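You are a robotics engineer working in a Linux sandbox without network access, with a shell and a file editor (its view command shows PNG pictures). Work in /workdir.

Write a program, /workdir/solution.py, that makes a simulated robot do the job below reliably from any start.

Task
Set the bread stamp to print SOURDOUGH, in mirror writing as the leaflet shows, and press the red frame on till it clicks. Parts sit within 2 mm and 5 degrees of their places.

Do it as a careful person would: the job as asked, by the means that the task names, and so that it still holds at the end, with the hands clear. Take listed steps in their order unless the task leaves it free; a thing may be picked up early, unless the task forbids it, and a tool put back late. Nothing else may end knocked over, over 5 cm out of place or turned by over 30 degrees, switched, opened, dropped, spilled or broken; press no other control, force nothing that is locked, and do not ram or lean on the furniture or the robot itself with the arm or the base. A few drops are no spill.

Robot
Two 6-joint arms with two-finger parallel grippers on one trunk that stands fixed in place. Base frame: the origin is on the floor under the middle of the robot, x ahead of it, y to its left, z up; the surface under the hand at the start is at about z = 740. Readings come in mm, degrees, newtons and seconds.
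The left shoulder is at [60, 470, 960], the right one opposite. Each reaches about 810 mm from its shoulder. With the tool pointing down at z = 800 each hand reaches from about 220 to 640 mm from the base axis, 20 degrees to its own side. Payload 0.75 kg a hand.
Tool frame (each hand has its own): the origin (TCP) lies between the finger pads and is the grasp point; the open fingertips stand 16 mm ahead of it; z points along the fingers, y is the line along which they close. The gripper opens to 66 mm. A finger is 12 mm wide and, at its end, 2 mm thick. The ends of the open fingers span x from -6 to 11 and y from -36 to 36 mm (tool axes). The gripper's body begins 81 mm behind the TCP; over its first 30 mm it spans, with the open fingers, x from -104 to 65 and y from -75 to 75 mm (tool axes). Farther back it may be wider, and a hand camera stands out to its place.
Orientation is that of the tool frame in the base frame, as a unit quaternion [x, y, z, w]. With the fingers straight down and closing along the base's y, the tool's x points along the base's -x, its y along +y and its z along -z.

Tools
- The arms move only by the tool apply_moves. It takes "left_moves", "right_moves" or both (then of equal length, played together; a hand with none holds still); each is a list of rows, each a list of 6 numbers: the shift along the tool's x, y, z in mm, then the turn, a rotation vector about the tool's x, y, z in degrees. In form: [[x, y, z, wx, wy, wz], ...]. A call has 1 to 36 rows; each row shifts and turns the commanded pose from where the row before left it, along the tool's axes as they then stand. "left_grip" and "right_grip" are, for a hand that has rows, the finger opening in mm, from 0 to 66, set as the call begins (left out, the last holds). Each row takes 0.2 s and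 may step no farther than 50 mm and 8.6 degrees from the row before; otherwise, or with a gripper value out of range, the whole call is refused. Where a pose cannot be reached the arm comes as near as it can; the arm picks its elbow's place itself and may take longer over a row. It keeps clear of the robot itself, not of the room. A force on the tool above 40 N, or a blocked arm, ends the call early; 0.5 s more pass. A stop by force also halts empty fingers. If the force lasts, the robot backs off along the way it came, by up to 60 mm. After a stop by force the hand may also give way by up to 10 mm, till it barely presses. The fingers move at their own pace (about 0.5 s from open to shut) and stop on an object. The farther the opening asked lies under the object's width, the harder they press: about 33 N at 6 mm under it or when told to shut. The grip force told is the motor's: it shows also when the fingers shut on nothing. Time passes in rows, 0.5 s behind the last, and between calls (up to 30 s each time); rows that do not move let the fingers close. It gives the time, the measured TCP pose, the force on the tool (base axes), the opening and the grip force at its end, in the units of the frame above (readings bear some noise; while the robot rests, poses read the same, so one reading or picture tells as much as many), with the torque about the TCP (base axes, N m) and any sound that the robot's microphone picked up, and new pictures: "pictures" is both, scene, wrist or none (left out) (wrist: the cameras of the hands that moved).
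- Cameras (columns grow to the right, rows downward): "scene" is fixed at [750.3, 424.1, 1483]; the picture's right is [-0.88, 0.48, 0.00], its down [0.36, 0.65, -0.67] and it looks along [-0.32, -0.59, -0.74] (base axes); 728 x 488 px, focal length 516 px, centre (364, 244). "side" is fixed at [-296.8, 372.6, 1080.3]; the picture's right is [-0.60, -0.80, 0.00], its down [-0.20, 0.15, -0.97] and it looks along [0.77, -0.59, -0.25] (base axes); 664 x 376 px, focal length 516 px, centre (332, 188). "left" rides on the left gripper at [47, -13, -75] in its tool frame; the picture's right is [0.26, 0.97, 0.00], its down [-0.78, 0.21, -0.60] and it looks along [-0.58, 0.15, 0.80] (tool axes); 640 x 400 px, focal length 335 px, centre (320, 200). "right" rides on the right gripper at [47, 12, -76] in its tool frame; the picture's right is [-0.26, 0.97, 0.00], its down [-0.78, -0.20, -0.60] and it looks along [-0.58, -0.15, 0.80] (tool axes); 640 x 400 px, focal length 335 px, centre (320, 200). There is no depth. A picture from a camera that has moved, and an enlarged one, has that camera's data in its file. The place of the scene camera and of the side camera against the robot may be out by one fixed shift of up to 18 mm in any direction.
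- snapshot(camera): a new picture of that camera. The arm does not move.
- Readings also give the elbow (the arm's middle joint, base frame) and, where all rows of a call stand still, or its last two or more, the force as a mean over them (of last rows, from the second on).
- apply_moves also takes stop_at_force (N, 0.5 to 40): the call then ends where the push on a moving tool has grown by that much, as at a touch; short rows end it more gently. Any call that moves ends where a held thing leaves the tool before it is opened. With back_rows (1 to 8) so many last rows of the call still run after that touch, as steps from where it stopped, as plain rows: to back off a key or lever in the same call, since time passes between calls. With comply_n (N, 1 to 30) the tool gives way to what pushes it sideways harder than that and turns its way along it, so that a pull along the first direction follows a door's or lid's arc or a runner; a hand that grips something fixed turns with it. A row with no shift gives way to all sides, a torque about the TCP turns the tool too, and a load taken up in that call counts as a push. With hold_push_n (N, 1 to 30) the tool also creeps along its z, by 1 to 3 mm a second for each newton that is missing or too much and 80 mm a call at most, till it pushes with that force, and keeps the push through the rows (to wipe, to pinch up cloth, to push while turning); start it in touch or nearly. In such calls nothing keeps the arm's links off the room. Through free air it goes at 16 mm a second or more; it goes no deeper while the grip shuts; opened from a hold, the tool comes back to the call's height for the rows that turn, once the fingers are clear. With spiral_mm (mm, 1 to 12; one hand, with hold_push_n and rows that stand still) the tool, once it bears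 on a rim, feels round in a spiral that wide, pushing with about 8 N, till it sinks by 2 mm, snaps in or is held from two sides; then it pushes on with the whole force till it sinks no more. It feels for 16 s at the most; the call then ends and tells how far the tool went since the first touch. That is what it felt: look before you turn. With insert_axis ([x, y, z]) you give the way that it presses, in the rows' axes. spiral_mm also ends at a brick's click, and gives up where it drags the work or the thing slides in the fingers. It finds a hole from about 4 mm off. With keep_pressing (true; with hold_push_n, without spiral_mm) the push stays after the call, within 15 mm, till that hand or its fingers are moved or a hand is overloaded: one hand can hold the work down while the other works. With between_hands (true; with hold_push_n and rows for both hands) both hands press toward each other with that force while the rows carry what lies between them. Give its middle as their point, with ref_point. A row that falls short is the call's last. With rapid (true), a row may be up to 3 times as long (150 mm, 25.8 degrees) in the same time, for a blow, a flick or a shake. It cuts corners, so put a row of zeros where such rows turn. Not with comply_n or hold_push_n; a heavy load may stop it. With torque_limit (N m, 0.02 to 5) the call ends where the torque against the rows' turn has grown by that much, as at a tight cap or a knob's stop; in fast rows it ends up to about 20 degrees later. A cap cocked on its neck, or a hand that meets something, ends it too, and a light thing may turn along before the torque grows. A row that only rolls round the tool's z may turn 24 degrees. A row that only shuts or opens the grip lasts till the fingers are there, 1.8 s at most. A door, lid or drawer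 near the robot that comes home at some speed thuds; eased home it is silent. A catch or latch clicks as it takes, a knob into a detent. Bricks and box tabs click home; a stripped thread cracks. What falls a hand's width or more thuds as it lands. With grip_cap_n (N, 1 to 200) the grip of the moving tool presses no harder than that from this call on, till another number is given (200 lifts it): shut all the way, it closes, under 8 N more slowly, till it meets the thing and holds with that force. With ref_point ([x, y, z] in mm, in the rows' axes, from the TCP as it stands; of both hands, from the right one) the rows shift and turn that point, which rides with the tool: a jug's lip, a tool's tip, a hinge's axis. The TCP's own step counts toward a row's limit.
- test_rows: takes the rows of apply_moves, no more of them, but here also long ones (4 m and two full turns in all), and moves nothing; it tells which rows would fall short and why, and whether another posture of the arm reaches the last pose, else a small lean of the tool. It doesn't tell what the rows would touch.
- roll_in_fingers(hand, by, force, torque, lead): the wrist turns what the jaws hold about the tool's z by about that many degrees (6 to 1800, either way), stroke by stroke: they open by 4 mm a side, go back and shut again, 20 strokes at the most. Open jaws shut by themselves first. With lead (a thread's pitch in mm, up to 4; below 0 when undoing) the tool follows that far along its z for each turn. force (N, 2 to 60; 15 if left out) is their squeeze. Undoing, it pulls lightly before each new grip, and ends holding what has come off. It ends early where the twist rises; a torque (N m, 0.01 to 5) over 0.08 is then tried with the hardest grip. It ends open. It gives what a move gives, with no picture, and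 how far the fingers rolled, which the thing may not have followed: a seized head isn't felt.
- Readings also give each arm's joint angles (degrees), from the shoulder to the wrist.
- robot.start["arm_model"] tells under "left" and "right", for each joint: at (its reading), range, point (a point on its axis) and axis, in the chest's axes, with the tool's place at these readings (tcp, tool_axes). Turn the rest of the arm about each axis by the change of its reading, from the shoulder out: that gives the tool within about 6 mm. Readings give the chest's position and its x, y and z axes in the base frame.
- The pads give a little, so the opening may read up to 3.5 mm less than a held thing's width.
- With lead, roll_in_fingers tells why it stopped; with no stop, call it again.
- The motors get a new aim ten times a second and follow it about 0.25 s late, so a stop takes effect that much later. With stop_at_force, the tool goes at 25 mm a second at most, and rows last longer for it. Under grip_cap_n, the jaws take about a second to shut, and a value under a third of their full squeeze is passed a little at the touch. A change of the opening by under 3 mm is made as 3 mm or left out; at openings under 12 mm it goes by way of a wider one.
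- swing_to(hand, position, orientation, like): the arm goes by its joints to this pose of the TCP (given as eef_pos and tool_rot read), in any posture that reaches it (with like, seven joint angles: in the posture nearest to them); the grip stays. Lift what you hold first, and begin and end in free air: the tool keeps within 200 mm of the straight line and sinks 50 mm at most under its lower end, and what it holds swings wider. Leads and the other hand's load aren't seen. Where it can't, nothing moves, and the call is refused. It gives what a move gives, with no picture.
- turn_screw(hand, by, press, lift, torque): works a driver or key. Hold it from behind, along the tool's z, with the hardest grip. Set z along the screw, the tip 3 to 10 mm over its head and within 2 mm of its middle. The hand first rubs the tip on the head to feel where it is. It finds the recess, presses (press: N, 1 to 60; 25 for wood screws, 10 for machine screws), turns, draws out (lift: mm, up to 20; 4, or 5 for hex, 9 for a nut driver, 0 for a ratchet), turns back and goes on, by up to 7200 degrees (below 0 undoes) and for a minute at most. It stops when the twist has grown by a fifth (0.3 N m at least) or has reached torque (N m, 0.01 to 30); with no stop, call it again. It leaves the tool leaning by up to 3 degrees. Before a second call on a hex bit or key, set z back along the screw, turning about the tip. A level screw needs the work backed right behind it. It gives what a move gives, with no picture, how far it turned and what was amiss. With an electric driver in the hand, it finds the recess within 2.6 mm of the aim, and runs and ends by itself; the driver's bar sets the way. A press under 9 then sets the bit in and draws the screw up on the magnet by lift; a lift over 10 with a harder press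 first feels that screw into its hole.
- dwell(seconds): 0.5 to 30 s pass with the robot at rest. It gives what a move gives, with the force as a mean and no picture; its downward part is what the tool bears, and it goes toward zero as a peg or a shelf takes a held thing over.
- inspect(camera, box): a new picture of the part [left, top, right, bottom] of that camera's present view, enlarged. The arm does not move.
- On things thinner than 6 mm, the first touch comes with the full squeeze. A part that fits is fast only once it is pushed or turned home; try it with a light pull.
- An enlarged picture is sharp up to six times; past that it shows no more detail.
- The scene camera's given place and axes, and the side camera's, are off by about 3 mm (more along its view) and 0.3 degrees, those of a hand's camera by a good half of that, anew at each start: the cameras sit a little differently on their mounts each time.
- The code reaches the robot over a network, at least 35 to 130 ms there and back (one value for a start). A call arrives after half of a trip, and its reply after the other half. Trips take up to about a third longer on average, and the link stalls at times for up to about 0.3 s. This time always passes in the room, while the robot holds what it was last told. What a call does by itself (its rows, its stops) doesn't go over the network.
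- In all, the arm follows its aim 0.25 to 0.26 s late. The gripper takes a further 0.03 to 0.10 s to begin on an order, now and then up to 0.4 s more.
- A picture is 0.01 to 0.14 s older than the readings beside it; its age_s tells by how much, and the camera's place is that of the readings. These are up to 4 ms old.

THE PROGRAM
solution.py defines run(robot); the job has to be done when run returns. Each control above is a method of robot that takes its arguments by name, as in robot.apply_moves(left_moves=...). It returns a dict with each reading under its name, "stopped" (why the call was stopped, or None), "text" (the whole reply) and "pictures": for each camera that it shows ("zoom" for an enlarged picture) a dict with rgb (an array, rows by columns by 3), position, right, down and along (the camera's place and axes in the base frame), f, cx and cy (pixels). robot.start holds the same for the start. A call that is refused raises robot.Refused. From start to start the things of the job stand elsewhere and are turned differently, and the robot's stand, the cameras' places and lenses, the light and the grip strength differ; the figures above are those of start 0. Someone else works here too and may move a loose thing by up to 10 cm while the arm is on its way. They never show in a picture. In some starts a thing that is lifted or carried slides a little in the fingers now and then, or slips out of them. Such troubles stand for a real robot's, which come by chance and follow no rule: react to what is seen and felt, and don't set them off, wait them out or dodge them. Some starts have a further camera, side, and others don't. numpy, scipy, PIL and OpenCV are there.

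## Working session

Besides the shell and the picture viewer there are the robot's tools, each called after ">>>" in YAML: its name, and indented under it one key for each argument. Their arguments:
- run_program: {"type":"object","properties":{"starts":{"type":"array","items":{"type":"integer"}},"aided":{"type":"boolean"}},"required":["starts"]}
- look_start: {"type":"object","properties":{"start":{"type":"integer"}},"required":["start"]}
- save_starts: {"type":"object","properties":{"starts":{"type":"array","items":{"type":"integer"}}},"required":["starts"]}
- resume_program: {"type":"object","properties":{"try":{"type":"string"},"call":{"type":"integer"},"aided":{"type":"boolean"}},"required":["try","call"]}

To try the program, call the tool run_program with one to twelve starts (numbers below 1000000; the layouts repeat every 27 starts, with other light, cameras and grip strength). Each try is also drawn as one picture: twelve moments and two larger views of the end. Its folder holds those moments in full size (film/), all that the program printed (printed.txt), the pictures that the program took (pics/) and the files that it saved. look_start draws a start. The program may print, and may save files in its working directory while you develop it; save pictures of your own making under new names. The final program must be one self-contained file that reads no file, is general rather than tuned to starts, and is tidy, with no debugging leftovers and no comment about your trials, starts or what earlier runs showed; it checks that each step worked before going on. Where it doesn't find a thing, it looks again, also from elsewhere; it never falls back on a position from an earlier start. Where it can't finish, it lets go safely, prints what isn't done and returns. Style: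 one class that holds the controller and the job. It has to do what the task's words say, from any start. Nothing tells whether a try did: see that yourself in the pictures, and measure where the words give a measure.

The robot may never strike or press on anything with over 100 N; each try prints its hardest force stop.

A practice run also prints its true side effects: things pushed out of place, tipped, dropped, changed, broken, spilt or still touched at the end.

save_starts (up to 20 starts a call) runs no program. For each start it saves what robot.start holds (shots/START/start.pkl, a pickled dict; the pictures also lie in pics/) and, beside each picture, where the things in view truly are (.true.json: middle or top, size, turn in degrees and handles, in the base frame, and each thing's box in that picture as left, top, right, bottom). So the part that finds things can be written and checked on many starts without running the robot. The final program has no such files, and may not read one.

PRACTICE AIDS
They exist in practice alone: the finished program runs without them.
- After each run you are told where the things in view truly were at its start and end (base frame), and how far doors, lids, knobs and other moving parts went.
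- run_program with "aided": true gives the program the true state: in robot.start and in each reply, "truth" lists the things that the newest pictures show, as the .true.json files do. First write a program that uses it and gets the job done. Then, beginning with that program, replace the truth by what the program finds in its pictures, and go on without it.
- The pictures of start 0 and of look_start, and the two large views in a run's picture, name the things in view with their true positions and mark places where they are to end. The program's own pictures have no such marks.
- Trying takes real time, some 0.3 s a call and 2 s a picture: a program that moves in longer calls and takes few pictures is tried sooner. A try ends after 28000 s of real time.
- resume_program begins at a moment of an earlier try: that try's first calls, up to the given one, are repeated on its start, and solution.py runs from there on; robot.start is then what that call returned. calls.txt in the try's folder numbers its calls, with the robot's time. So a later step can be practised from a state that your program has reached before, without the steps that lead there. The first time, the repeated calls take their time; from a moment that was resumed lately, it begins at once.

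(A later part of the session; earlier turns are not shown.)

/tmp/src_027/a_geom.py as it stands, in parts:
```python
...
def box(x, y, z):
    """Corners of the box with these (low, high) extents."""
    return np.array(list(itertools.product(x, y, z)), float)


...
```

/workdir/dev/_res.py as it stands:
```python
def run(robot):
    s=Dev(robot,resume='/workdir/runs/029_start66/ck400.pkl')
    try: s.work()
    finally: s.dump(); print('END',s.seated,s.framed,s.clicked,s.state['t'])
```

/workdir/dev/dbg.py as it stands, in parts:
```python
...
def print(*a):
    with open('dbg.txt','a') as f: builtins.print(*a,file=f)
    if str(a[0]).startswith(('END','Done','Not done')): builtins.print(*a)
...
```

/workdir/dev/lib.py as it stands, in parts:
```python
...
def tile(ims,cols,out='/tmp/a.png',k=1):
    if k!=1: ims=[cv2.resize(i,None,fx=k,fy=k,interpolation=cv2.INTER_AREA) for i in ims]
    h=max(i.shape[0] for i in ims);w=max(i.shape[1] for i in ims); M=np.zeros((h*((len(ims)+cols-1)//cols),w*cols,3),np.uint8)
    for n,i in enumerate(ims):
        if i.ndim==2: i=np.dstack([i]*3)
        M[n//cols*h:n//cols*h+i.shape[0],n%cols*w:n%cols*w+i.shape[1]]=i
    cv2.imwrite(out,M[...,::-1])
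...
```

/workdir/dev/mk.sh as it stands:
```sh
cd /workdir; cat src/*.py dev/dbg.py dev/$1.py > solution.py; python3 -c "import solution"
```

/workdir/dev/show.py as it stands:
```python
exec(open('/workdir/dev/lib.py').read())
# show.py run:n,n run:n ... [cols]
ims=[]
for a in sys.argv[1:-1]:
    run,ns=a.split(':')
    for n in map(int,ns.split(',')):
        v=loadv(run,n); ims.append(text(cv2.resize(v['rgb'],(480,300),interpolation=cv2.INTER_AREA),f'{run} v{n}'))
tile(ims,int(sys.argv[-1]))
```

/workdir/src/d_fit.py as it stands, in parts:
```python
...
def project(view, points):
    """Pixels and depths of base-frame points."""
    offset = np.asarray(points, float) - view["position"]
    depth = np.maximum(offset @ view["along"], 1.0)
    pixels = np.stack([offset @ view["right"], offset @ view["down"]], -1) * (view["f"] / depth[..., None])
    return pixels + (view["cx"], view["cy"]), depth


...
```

View /workdir/runs/037_start77/pics/000_scene.png

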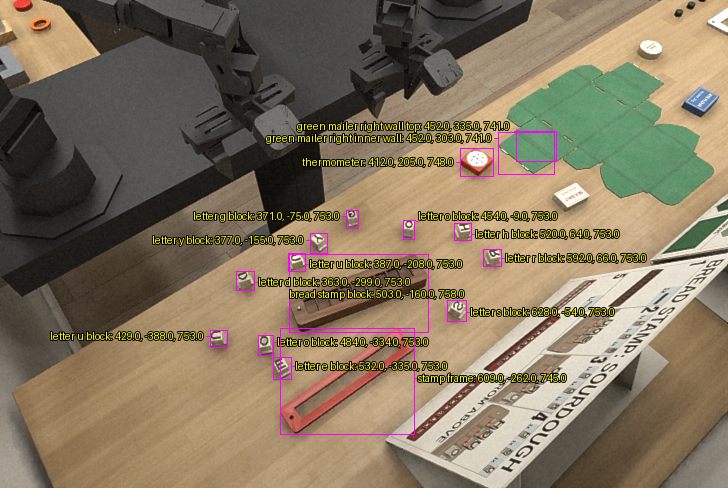

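View /workdir/runs/036_start77/film.png

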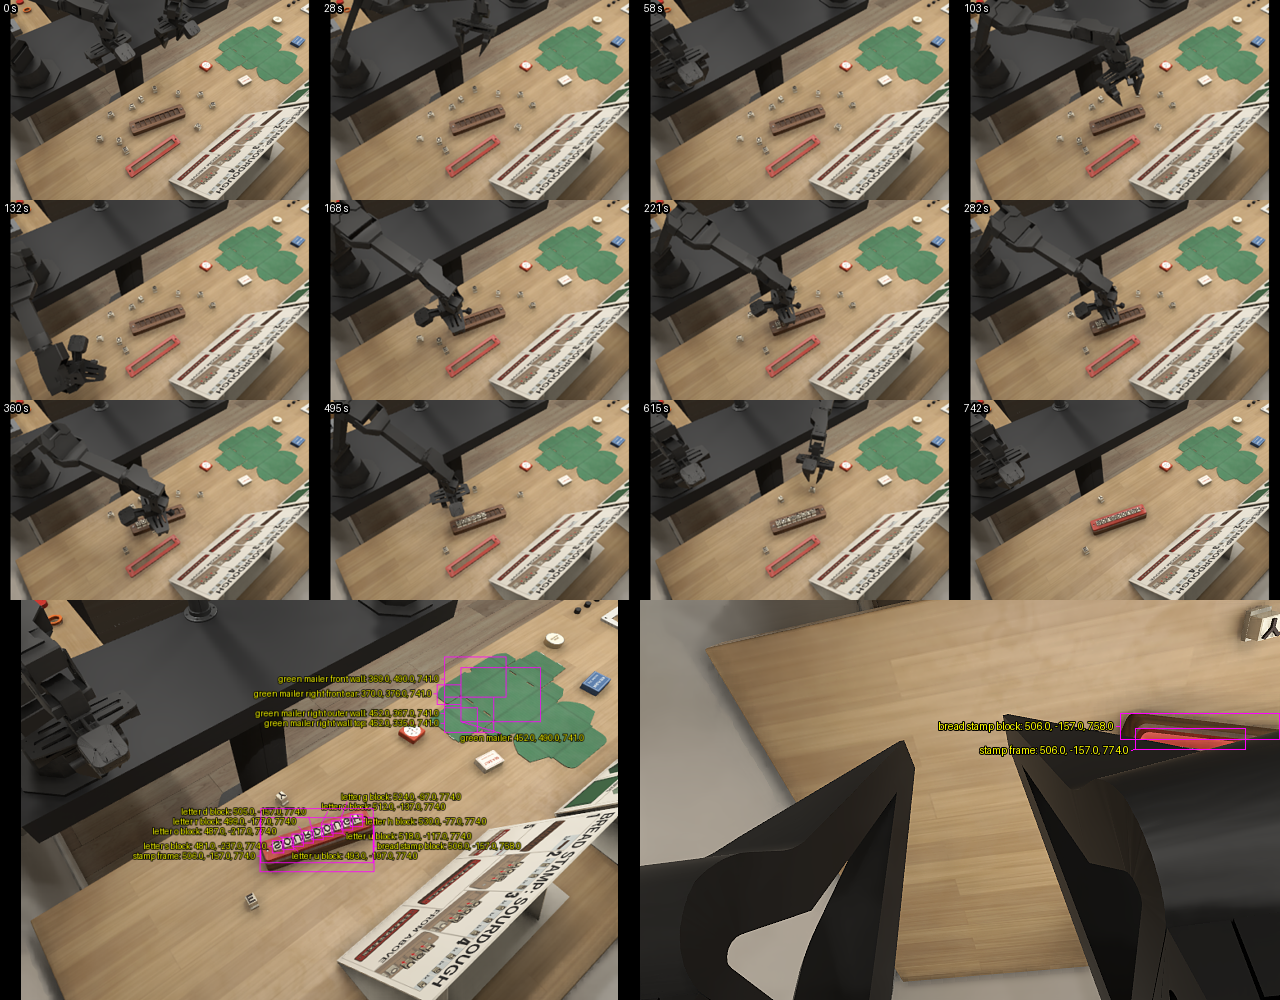

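```bash
cd /workdir && cat > dev/x3.py <<'E'
def run(robot):
    def z(cam,pts,name):
        p=robot.start['pictures'][cam]
        px=project(p,np.array(pts,float))[0]
        size=np.array(p['rgb'].shape[1::-1]); lo,hi=np.clip(px.min(0),0,size),np.clip(px.max(0),0,size)
        r=robot.inspect(camera=cam,box=[int(v) for v in (*lo,*hi)])['pictures']['zoom']
        cv2.imwrite(name+'.png',r['rgb'][...,::-1])
    B=box((440,570),(-290,-30),(735,780))
    z('scene',B,'zb1'); z('side',B,'zb2')
    z('side',box((700,820),(-380,80),(740,1020)),'zl')
E
sh dev/mk.sh x3; python3 - <<'E'
import json,glob
for f in sorted(glob.glob('/workdir/shots/*/pics/*scene.true.json'),key=lambda f:int(f.split('/')[3])):
    d=json.load(open(f)); d=d if isinstance(d,list) else d.get('things',d)
    for t in d:
        if 'stamp block' in t.get('name',''): print(f.split('/')[3],t.get('turn',t),end='; ')
E
```

```text
0 {'name': 'bread stamp block', 'centre': [479.0, -119.0, 758.0], 'size': [230.0, 54.0, 36.0], 'yaw': -93.0, 'tilt': 0, 'foot_top_z': [740.0, 776.0], 'box': [313, 219, 391, 325]}; 1 {'name': 'bread stamp block', 'centre': [464.0, -76.0, 758.0], 'size': [230.0, 54.0, 36.0], 'yaw': -82.0, 'tilt': 0, 'foot_top_z': [740.0, 776.0], 'box': [256, 244, 316, 310]}; 2 {'name': 'bread stamp block', 'centre': [443.0, -134.0, 758.0], 'size': [230.0, 54.0, 36.0], 'yaw': -90.0, 'tilt': 0, 'foot_top_z': [740.0, 776.0], 'box': [305, 232, 408, 317]}; 3 {'name': 'bread stamp block', 'centre': [508.0, -173.0, 758.0], 'size': [230.0, 54.0, 36.0], 'yaw': -79.0, 'tilt': 0, 'foot_top_z': [740.0, 776.0], 'box': [292, 222, 351, 328]}; 4 {'name': 'bread stamp block', 'centre': [503.0, -235.0, 758.0], 'size': [230.0, 54.0, 36.0], 'yaw': -78.0, 'tilt': 0, 'foot_top_z': [740.0, 776.0], 'box': [254, 228, 374,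 315]}; 5 {'name': 'bread stamp block', 'centre': [318.0, -350.0, 758.0], 'size': [230.0, 54.0, 36.0], 'yaw': -90.0, 'tilt': 0, 'foot_top_z': [740.0, 776.0], 'box': [406, 187, 433, 245]}; 6 {'name': 'bread stamp block', 'centre': [474.0, -91.0, 758.0], 'size': [230.0, 54.0, 36.0], 'yaw': -89.0, 'tilt': 0, 'foot_top_z': [740.0, 776.0], 'box': [318, 230, 420, 361]}; 7 {'name': 'bread stamp block', 'centre': [507.0, -188.0, 758.0], 'size': [230.0, 54.0, 36.0], 'yaw': 166.0, 'tilt': 0, 'foot_top_z': [740.0, 776.0], 'box': [183, 257, 342, 295]}; 8 {'name': 'bread stamp block', 'centre': [428.0, 83.0, 758.0], 'size': [230.0, 54.0, 36.0], 'yaw': 70.0, 'tilt': 0, 'foot_top_z': [740.0, 776.0], 'box': [134, 307, 319, 397]}; 9 {'name': 'bread stamp block', 'centre': [467.0, -93.0, 758.0], 'size': [230.0, 54.0, 36.0], 'yaw': -85.0, 'tilt': 0, 'foot_top_z': [740.0, 776.0], 'box': [302, 236, 342, 358]}; 10 {'name': 'bread stamp block', 'centre': [496.0, -100.0, 758.0], 'size': [230.0, 54.0, 36.0], 'yaw': -100.0, 'tilt': 0, 'foot_top_z': [740.0, 776.0], 'box': [312, 233, 399, 341]}; 11 {'name': 'bread stamp block', 'centre': [442.0, -238.0, 758.0], 'size': [230.0, 54.0, 36.0], 'yaw': -103.0, 'tilt': 0, 'foot_top_z': [740.0, 776.0], 'box': [345, 227, 428, 351]}; 12 {'name': 'bread stamp block', 'centre': [466.0, -85.0, 758.0], 'size': [230.0, 54.0, 36.0], 'yaw': -84.0, 'tilt': 0, 'foot_top_z': [740.0, 776.0], 'box': [316, 239, 457, 340]}; 13 {'name': 'bread stamp block', 'centre': [464.0, -111.0, 758.0], 'size': [230.0, 54.0, 36.0], 'yaw': -90.0, 'tilt': 0, 'foot_top_z': [740.0, 776.0], 'box': [323, 211, 376, 288]}; 14 {'name': 'bread stamp block', 'centre': [467.0, -214.0, 758.0], 'size': [230.0, 54.0, 36.0], 'yaw': -83.0, 'tilt': 0, 'foot_top_z': [740.0, 776.0], 'box': [300, 227, 425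, 353]}; 15 {'name': 'bread stamp block', 'centre': [481.0, -130.0, 758.0], 'size': [230.0, 54.0, 36.0], 'yaw': -85.0, 'tilt': 0, 'foot_top_z': [740.0, 776.0], 'box': [283, 226, 394, 332]}; 16 {'name': 'bread stamp block', 'centre': [464.0, -131.0, 758.0], 'size': [230.0, 54.0, 36.0], 'yaw': -91.0, 'tilt': 0, 'foot_top_z': [740.0, 776.0], 'box': [292, 178, 367, 308]}; 17 {'name': 'bread stamp block', 'centre': [462.0, -66.0, 758.0], 'size': [230.0, 54.0, 36.0], 'yaw': -97.0, 'tilt': 0, 'foot_top_z': [740.0, 776.0], 'box': [281, 240, 373, 356]}; 18 {'name': 'bread stamp block', 'centre': [478.0, -120.0, 758.0], 'size': [230.0, 54.0, 36.0], 'yaw': -91.0, 'tilt': 0, 'foot_top_z': [740.0, 776.0], 'box': [261, 199, 343, 303]}; 19 {'name': 'bread stamp block', 'centre': [415.0, -188.0, 758.0], 'size': [230.0, 54.0, 36.0], 'yaw': -91.0, 'tilt': 0, 'foot_top_z': [740.0, 776.0], 'box': [300, 216, 402, 305]}; 20 {'name': 'bread stamp block', 'centre': [467.0, -144.0, 758.0], 'size': [230.0, 54.0, 36.0], 'yaw': -93.0, 'tilt': 0, 'foot_top_z': [740.0, 776.0], 'box': [267, 247, 330, 369]}; 21 {'name': 'bread stamp block', 'centre': [498.0, -68.0, 758.0], 'size': [230.0, 54.0, 36.0], 'yaw': -88.0, 'tilt': 0, 'foot_top_z': [740.0, 776.0], 'box': [296, 280, 399, 415]}; 22 {'name': 'bread stamp block', 'centre': [495.0, -120.0, 758.0], 'size': [230.0, 54.0, 36.0], 'yaw': -70.0, 'tilt': 0, 'foot_top_z': [740.0, 776.0], 'box': [387, 225, 524, 300]}; 23 {'name': 'bread stamp block', 'centre': [503.0, -160.0, 758.0], 'size': [230.0, 54.0, 36.0], 'yaw': 74.0, 'tilt': 0, 'foot_top_z': [740.0, 776.0], 'box': [298, 219, 378, 328]}; 24 {'name': 'bread stamp block', 'centre': [417.0, -170.0, 758.0], 'size': [230.0, 54.0, 36.0], 'yaw': -89.0, 'tilt': 0, 'foot_top_z': [740.0, 776.0], 'box': [264, 205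, 349, 307]}; 25 {'name': 'bread stamp block', 'centre': [411.0, -114.0, 758.0], 'size': [230.0, 54.0, 36.0], 'yaw': -96.0, 'tilt': 0, 'foot_top_z': [740.0, 776.0], 'box': [249, 217, 342, 344]}; 26 {'name': 'bread stamp block', 'centre': [436.0, -165.0, 758.0], 'size': [230.0, 54.0, 36.0], 'yaw': -85.0, 'tilt': 0, 'foot_top_z': [740.0, 776.0], 'box': [247, 223, 361, 351]}; 
```

>>> run_program:
  starts: [77]

```text
start 77: the program ran to its end; ended at 0 s after 3 calls; force stops 0; side effects: none; picture: runs/038_start77/film.png
truly, at the start (base frame, mm): bread stamp block middle [503.0, -160.0, 758.0], turned 74.0 degrees; letter s block middle [628.0, -54.0, 753.0], turned 106.0 degrees; letter o block middle [484.0, -334.0, 753.0], turned 63.0 degrees; letter u block middle [429.0, -388.0, 753.0], turned -31.0 degrees; letter r block middle [592.0, 66.0, 753.0], turned 156.0 degrees; letter d block middle [363.0, -299.0, 753.0], turned 165.0 degrees; letter o block middle [454.0, -9.0, 753.0], turned -137.0 degrees; letter u block middle [387.0, -208.0, 753.0], turned -17.0 degrees; letter g block middle [371.0, -75.0, 753.0], turned 67.0 degrees; letter h block middle [520.0, 64.0, 753.0], turned 153.0 degrees; stamp frame middle [609.0, -262.0, 745.0], turned -92.0 degrees; letter y block middle [377.0, -155.0, 753.0], turned -85.0 degrees; thermometer middle [412.0, 205.0, 748.0], turned -82.0 degrees; letter e block middle [532.0, -335.0, 753.0], turned -98.0 degrees; green mailer right inner wall middle [452.0, 303.0, 741.0], turned to 0.0 degrees (shut 90.0, open 0.0); green mailer right wall top middle [452.0, 335.0, 741.0], turned to 0.0 degrees (shut 90.0, open 0.0)
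truly, at the end (base frame, mm): bread stamp block middle [503.0, -160.0, 758.0], turned 74.0 degrees; letter s block middle [628.0, -54.0, 753.0], turned 106.0 degrees; letter o block middle [484.0, -334.0, 753.0], turned 63.0 degrees; letter u block middle [429.0, -388.0, 753.0], turned -31.0 degrees; letter r block middle [592.0, 66.0, 753.0], turned 156.0 degrees; letter d block middle [363.0, -299.0, 753.0], turned 165.0 degrees; letter o block middle [454.0, -9.0, 753.0], turned -137.0 degrees; letter u block middle [387.0, -208.0, 753.0], turned -17.0 degrees; letter g block middle [371.0, -75.0, 753.0], turned 67.0 degrees; letter h block middle [520.0, 64.0, 753.0], turned 153.0 degrees; stamp frame middle [609.0, -262.0, 745.0], turned -92.0 degrees; letter y block middle [377.0, -155.0, 753.0], turned -85.0 degrees; thermometer middle [412.0, 205.0, 748.0], turned -82.0 degrees; letter e block middle [532.0, -335.0, 753.0], turned -98.0 degrees; green mailer right inner wall middle [452.0, 303.0, 741.0], turned to 0.0 degrees (shut 90.0, open 0.0); green mailer right wall top middle [452.0, 335.0, 741.0], turned to 0.0 degrees (shut 90.0, open 0.0)
truly, parts that move: green mailer right inner wall turns from 90 (shut) to 0 (open) degrees: 0 at the start, 0 to 0 on the way, 0 at the end; green mailer right wall top turns from 90 (shut) to 0 (open) degrees: 0 at the start, 0 to 0 on the way, 0 at the end
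```

```bash
cd /workdir && sh dev/mk.sh full; python3 - <<'E'
exec(open('/workdir/dev/lib.py').read())
tile([cv2.imread(f'/workdir/runs/038_start77/{n}.png')[...,::-1] for n in ('zb1','zb2','zl')],3)
E
```

```text
(no output)
```

View /tmp/a.png

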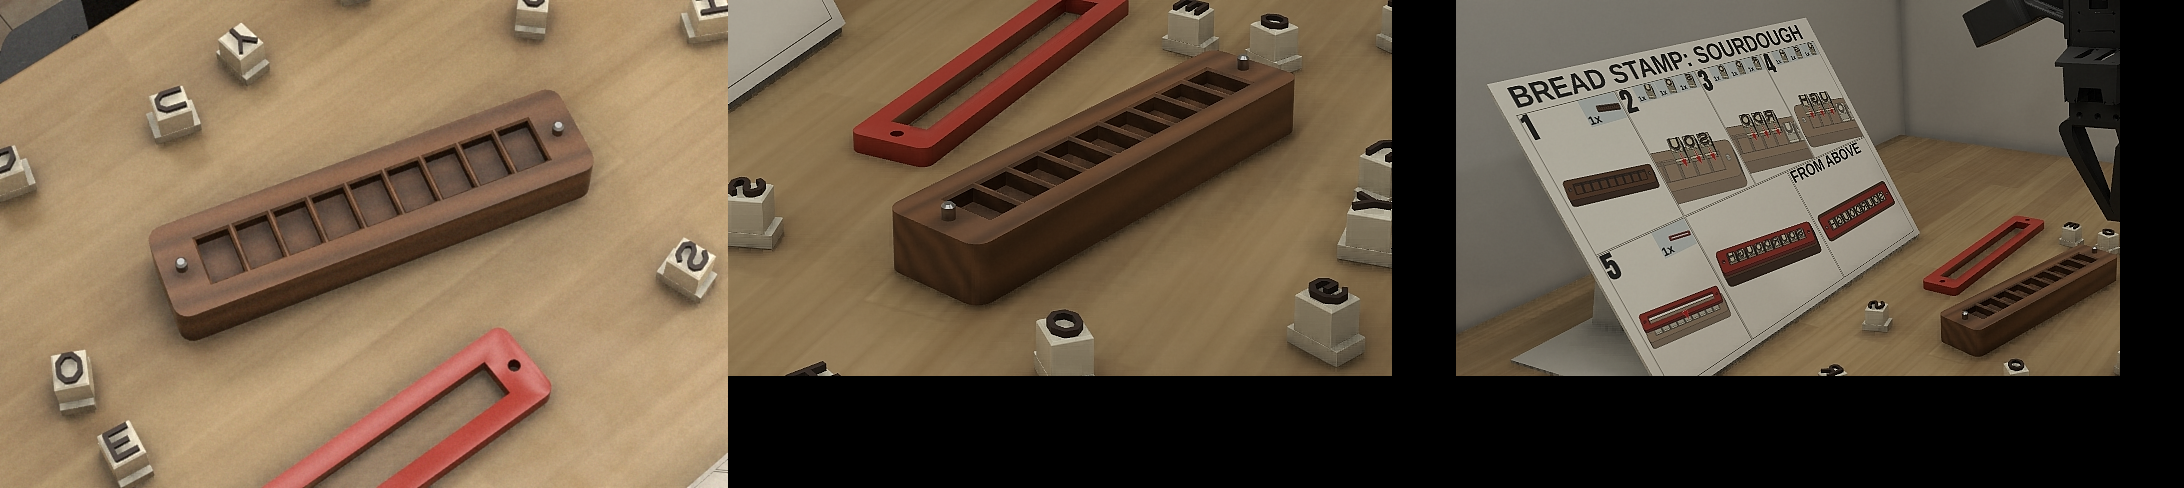

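```bash
cd /workdir && python3 dev/brief.py 036 | grep -E -B1 -A1 "=====|Setback" | grep -v -E "^--|^END|^ p[0-9]" | cut -c1-420
```

```text
===== 036_start69
#72 R S [324. 8.] -90 s-0 t-0 x -0
Setback: the S is not where it was
#90 R S [330. -81.] 89 s180 t-0 x 0 w18.0 p55/21 v51 (0.2,0.9,17.3) (-1.0,3.2,8.3) (-0.3,-1.3,10.7) (-0.2,0.3,10.9) (-0.6,0.7,7.1)W (0.2,-0.5,2.8) (-0.0,0.1,1.0) s0.88
#238 R O [349. 103.] 63 s-0 t-20 x -4 w18.0 p174/57
Setback: the O cannot be made out in the fingers LM[-2.52 -0.13 -6.5 -0.18 7.49 -0.86] F9
#260 R O [ 396. -136.] -90 s180 t-0 x 0 w18.0 p185/67 v112 (-1.8,-1.0,18.1) (-0.1,1.7,11.5) (-0.2,0.9,10.9) (-0.8,0.9,7.2)W (0.3,-0.5,0.9) s0.77
===== 036_start70
===== 036_start71
===== 036_start72
===== 036_start73
===== 036_start74
===== 036_start75
#50 R S [408. -3.] 69 s-0 t-5 x -1
Setback: the S is not where it was
#65 R S [341. 4.] 70 s-0 t5 x 1 w17.9 p27/6 v45 (-3.1,-1.1,17.9) (-0.4,-0.4,10.5) (-0.8,0.7,7.0)W (0.1,-0.1,1.8) s0.88
#277 R U [372. 8.] -90 s180 t-20 x 4 w17.9 p124/51 v115 (-2.7,-1.3,16.8) (1.1,0.1,10.5) (0.6,-0.2,11.5) (-0.3,-0.1,4.9 r-2,-1,-1) (-1.0,0.0,4.2)W (-1.1,0.1,3.8)W (-1.1,0.0,3.5 r-2,-2,0)W (-1.1,0.1,3.2 r-2,-2,0)
Setback: the U would not go into its place F9
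#322 R U [396. -40.] 180 s-0 t20 x 4 w17.9 p84/21 v129 (-2.0,-2.6,16.1) (-0.2,1.0,11.3) (-0.4,0.8,6.7)W (0.1,-0.0,1.2) s0.85
HEARD 452 [] stopped in row 4 (right hand): the held thing left the tool; the commanded pose is now the measured one {}
Setback: the right arm was stopped: stopped in row 4 (right hand): the held thing left the tool; the commanded pose is now the measured one
Setback: the frame is not in the fingers p114/87 p314/73
      v168 fallen [599.95 -58.21 733.16  -3.7   -2.68  77.12] [ -5.43 106.12 -36.84  -1.12  -6.03 164.29]
#456 R frame [600. -58.] 77 s180 t21 x -76 p64/40
Setback: the fingers did not close well on the frame
#466 R frame [599. -57.] 77 s-0 t-28 x -59 p86/65 w43.2 F10
===== 036_start76
#211 R D [324. 32.] -60 s-0 t5 x 1
Setback: the D has been turned
#216 R D [319. 34.] -45 s180 t-5 x 1 w17.9 p135/39 v84 (-2.0,-0.4,16.8) (0.1,-1.6,8.4) (0.8,0.4,9.6) (0.1,-0.6,2.3) (-0.4,-0.0,-0.2) s0.67
===== 036_start77
Setback: no way found to take the letter
#65 R S [633. -59.] 102 s-78 t-35 x -1 w15.8 LM[-0.66 -1.55 -0.19 0.79 -0.05 13.17] F12
===== 036_start78
===== 036_start79
===== 036_start80
```

```bash
cd /workdir && awk '/checkpoint 238/{p=1} p{print} /checkpoint 260/{exit}' runs/036_start69/dbg.txt | cut -c1-170; awk '/checkpoint 456/{p=1} p{print} /checkpoint 466/{exit}' runs/036_start75/dbg.txt | cut -c1-170;  awk '/checkpoint 211/{p=1} p{print} /checkpoint 216/{exit}' runs/036_start76/dbg.txt | cut -c1-170; head -40 runs/036_start77/dbg.txt | grep -v "  t=" | cut -c1-300; python3 dev/show.py 036_start69:103,104,105,106 036_start75:122,123,169,170 4
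```

```text
      checkpoint 238 step
TAKE right O [349. 103.] 63 spin -0 tilt -20 x -4 q [63. 72. 36.  2. 54. -0.] cpu 108.1
   t=383.3 #240 r n=27 err [ 1.14 -0.29 -0.53] q [-0.07  0.36 -0.67 -0.15  0.65  0.22] F [0.4, 0.8, 3.5]
   t=385.4 #242 r n=4 err [ 0.69 -1.44 -1.39] q [-0.1  -0.05  0.36 -0.05 -0.21  0.14] F [1.7, 1.8, 2.8]
   t=387.9 #244 r n=6 err [ 1.14 -0.88  0.11] q [-0.   -0.11  0.2  -0.53 -0.13  0.33] F [-0.8, -3.1, 3.4]
   t=390.9 #246 r n=3 err [-0.1 -0.9 -0.7] q [-0.02  0.09 -0.12 -0.05  0.36 -0.19] F [0.7, 1.1, -5.1]
   width 18.0
   t=394.8 #248 r n=10 err [ 0.87 -0.4  -4.2 ] q [-0.02  0.59 -0.12 -0.18 -0.28  0.06] F [9.1, 6.6, -2.6]
       pitch [57, 174] 0.88
      v106 block 0.88 406
   t=401.9 #250 r n=2 err [-0.32 -1.53  0.08] q [-0.09 -0.27  0.46 -0.05 -0.29 -0.71] F [-9.1, -6.6, 0.1]
Setback: the O cannot be made out in the fingers
      checkpoint 251 step
   t=411.4 #253 r n=33 err [ 1.58 -1.12  0.47] q [-0.23 -0.07  0.01 -0.02 -0.06  0.09] F [-0.2, 0.4, 3.1]
      v108 load moved [-2.52 -0.13 -6.5  -0.18  7.49 -0.86]
   t=413.1 #255 r n=2 err [1.22 0.35 1.01] q [-0.05 -0.04 -0.18 -0.09  0.   -0.06] F [-9.0, -11.2, 3.3]
   t=414.7 #256 r n=3 err [ 0.46 -0.15 -0.9 ] q [-0.02  0.06  0.06 -0.1  -0.21  0.01] F [-7.0, -8.6, 3.0]
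   t=416.3 #257 r n=3 err [1.66 0.98 6.89] q [-0.02 -0.71 -0.11 -0.15  0.35  0.07] F [-4.2, -5.6, 9.4]
   t=417.5 #258 r n=1 err [0.1 0.3 0.2] q [ 0.01  0.05 -0.14  0.01  0.09 -0.01] F [0.6, -0.7, -1.3]
   t=420.8 #260 r n=5 err [-0.2   1.62  0.8 ] q [ 0.08 -0.17  0.03  0.16 -0.28 -0.26] F [0.0, 0.7, -4.9]
      checkpoint 260 step
      checkpoint 456 step
TAKE right frame [600. -58.] 77 spin 180 tilt 21 x -76 q [ 29.  71.  43.  16.  50. 122.] cpu 188.9
   t=809.5 #458 r n=26 err [-1.61  0.78 -0.33] q [ 0.11 -0.18  0.41  0.13 -0.14 -0.56] F [1.3, -0.4, 3.5]
       pitch [40, 64] 0.91
   t=816.0 #460 r n=6 err [-1.22  1.37 -0.79] q [ 0.2  -0.    0.15 -0.09 -0.15  0.27] F [0.3, 1.4, 3.1]
   t=818.5 #462 r n=6 err [1.15 0.   0.98] q [ 0.03 -0.07 -0.06 -0.27 -0.18  0.02] F [0.1, -0.1, 3.5]
   t=821.1 #464 r n=1 err [-0.5 -0.4  0.1] q [ 0.   -0.   -0.06 -0.1   0.28  0.09] F [-6.1, -3.4, -0.6]
   t=825.2 #466 r n=5 err [ 0.6 -1.2 -0. ] q [-0.01  0.   -0.07 -0.44  0.09  0.26] F [0.8, -0.5, -4.6]
Setback: the fingers did not close well on the frame
      checkpoint 466 step
      checkpoint 211 step
TAKE right D [324.  32.] -60 spin -0 tilt 5 x 1 q [ 61.  66.  46.   3.  65. 120.] cpu 80.7
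   t=382.8 #213 l n=24 err [ 0.9  -1.02 -1.98] q [-0.22  0.54 -0.1   0.05 -0.02  0.37] F [3.8, -0.5, 0.0]
   t=388.2 #215 r n=17 err [-1.78  2.28 -0.98] q [ 0.26  0.27 -0.31  0.04 -0.07 -0.48] F [-0.1, 2.0, 3.3]
Setback: the D has been turned
      checkpoint 216 step
      checkpoint 0 step
       pitch [71, 94] 0.77
       pitch [79, 126] 0.91
SURVEY t 88.6 H:514,61,151 O:462,-8,-141 G:375,-68,63 R:606,59,153 Y:393,-148,-89 E:536,-339,-102 D:369,-291,161 U:399,-202,-21 S:651,-65,102 U:435,-390,-34 O:494,-339,60 block:504,-169,-109 frame:607,-276,-96
      checkpoint 57 step
Setback: no way found to take the letter
      checkpoint 57 step
      checkpoint 65 step
TAKE right S [633. -59.] 102 spin -78 tilt -35 x -1 q [ 38.  78.  29. -11.  39.  21.] cpu 56.0
   width 15.8
      v46 load moved [-0.66 -1.55 -0.19  0.79 -0.05 13.17]
      checkpoint 84 step
TAKE right S [ 516. -448.] -150 spin -0 tilt -0 x -0 q [  2.  48.  82.   2.  50. 150.] cpu 57.8
```

View /tmp/a.png

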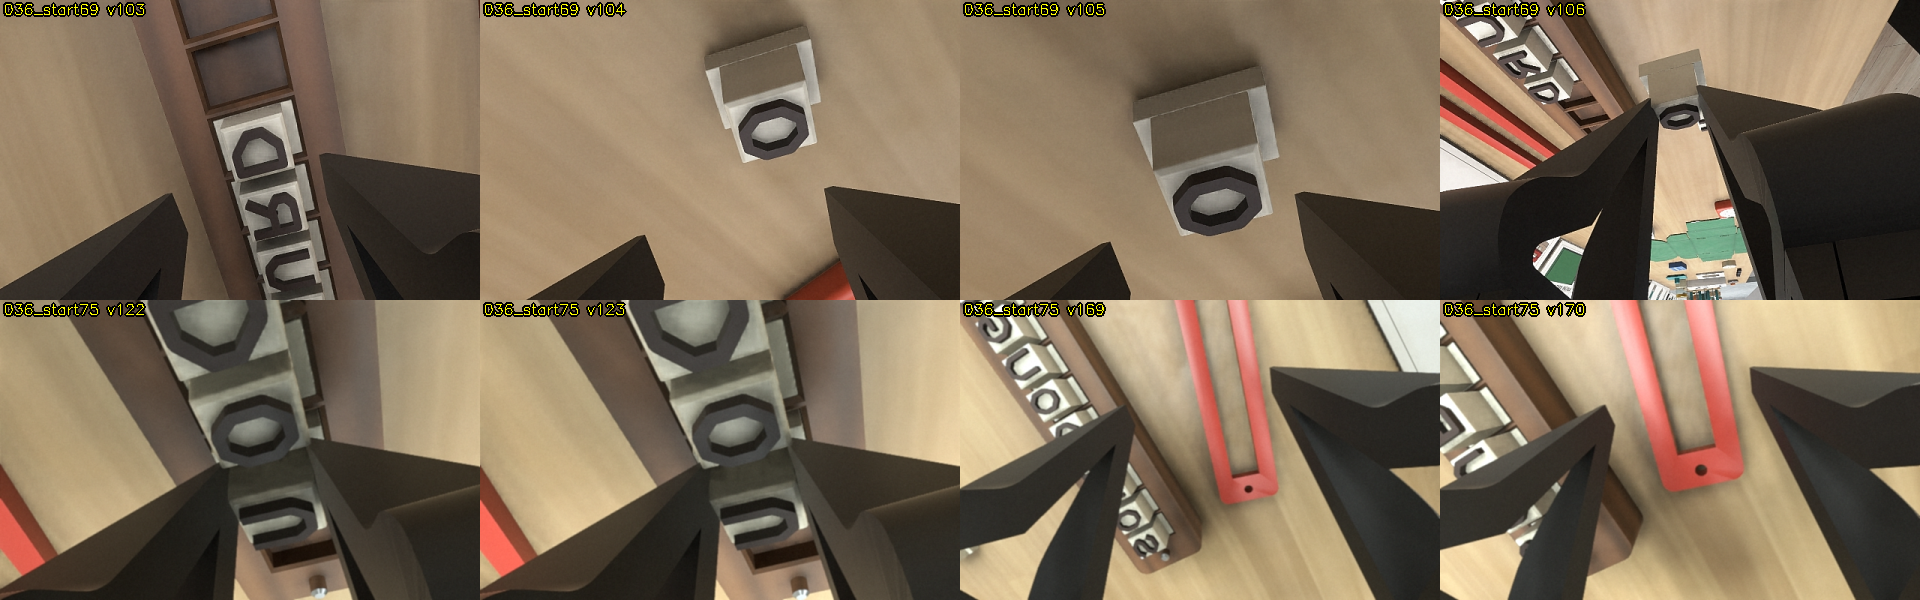

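```bash
cd /workdir && cat > dev/t26.py <<'E'
import re,glob,sys,numpy as np
for f in sorted(sum([glob.glob(f'/workdir/runs/{p}*/dbg.txt') for p in sys.argv[1:]],[])):
    out=[]
    for blk in open(f).read().split('TAKE')[1:]:
        name=blk.split()[1]
        for m in re.finditer(r'v(\d+) load moved \[(.*)\]',blk):
            v=np.array([float(x) for x in m[2].split()])
            if v[2]<-2.8: out.append(f'{name}:{v[2]:.0f}')
        if 'left the tool' in blk: out.append(name+':OUT')
        elif 'not in the fingers' in blk and 'on purpose' not in blk: out.append(name+':out')
    if out: print(f.split('/')[-2],' '.join(out))
E
python3 dev/t26.py 021 022 024 027 029 031 032 036
```

```text
021_start1 G:-4
021_start4 H:-3
022_start11 G:-4
022_start32 O:-4
024_start42 S:-3
024_start43 U:-4 O:-3
024_start45 frame:OUT
027_start49 S:-3
027_start53 S:-3
027_start56 G:-4
027_start58 R:-3
029_start61 S:-3
029_start63 U:-3 frame:-3 frame:-10 frame:-3
029_start64 frame:-6
029_start65 O:-3
031_start61 frame:OUT frame:OUT
032_start66 frame:-3 frame:-6 frame:-6 frame:OUT frame:-4 frame:-5
036_start69 O:-6
036_start71 S:-3
036_start73 R:-5
036_start75 frame:OUT
```

```bash
cd /workdir && awk '/Setback: the block cannot/{p=1} p{print} /checkpoint 346/{exit}' runs/029_start63/dbg.txt | grep -E "checkpoint|TAKE|Setback" | cut -c1-100 | head -20; python3 dev/show.py 029_start63:99,100,101,104,105,106,107,108 4
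```

```text
Setback: the block cannot be made out
      checkpoint 239 step
      checkpoint 243 step
      checkpoint 251 step
TAKE right D [ 372. -160.] 120 spin -0 tilt 30 x 5 q [ 57.  53.  78. -30.  64. -45.] cpu 57.9
Setback: the block cannot be made out
      checkpoint 299 step
      checkpoint 346 step
```

View /tmp/a.png

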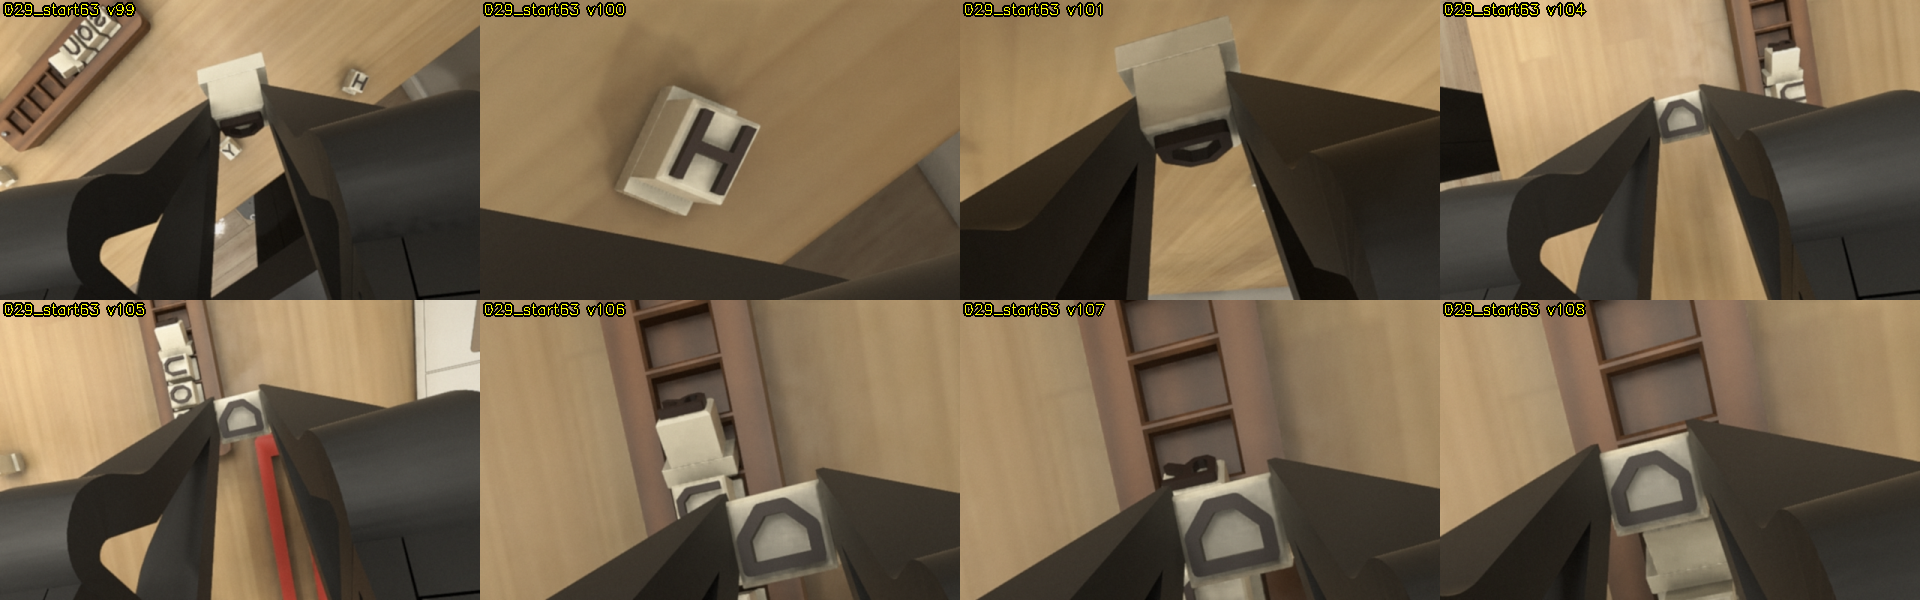

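```bash
cd /workdir; ls; ls src dev dev/keep; wc -l src/*.py; cat dev/mk.sh; cat dev/res.sh; cat dev/ed.py
```

```text
dev
pics
runs
shots
solution.py
src
start0
dev:
_res.py
ba1.py
ba2.py
base.py
brief.py
cal.py
dbg.py
drop.py
e1.py
e10.py
e2.py
e3.py
e4.py
e5.py
e6.py
e7.py
e8.py
e9.py
ed.py
fake.py
fing.py
full.py
gridv.py
keep
kin.py
late.sh
lay.py
lib.py
mk.sh
mont.py
plot.py
res.sh
show.py
t1.py
t10.py
t11.py
t12.py
t13.py
t14.py
t15.py
t16.py
t17.py
t18.py
t19.py
t2.py
t20.py
t21.py
t22.py
t23.py
t24.py
t25.py
t26.py
t3.py
t4.py
t5.py
t6.py
t7.py
t8.py
t9.py
vis0.py
vn.py
x1.py
x2.py
x3.py

dev/keep:
src_027
src_029
src_036

src:
a_geom.py
b_parts.py
c_edges.py
d_fit.py
e_arm.py
f_find.py
g_plan.py
h_class.py
   82 src/a_geom.py
   50 src/b_parts.py
  223 src/c_edges.py
  167 src/d_fit.py
   90 src/e_arm.py
  170 src/f_find.py
  111 src/g_plan.py
  773 src/h_class.py
 1666 total
cd /workdir; cat src/*.py dev/dbg.py dev/$1.py > solution.py; python3 -c "import solution"
# res.sh <run> <call>
printf "def run(robot):\n    s=Dev(robot,resume='/workdir/runs/$1/ck%03d.pkl')\n    try: s.work()\n    finally: s.dump(); print('END',s.seated,s.framed,s.clicked,s.state['t'])\n" $2 > /workdir/dev/_res.py
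sh /workdir/dev/mk.sh _res
def sub(path, old, new, count=1):
    path=path if '/' in path else __import__('glob').glob(f'/workdir/src/{path}_*.py')[0]
    s=open(path).read(); assert old in s, (path, old); open(path,'w').write(s.replace(old,new,count))
def cut(path, start, end, new):
    """replace from start up to (not including) end"""
    path=path if '/' in path else __import__('glob').glob(f'/workdir/src/{path}_*.py')[0]
    s=open(path).read(); i=s.index(start); j=s.index(end,i+1) if end else len(s)
    open(path,'w').write(s[:i]+new+s[j:])
```

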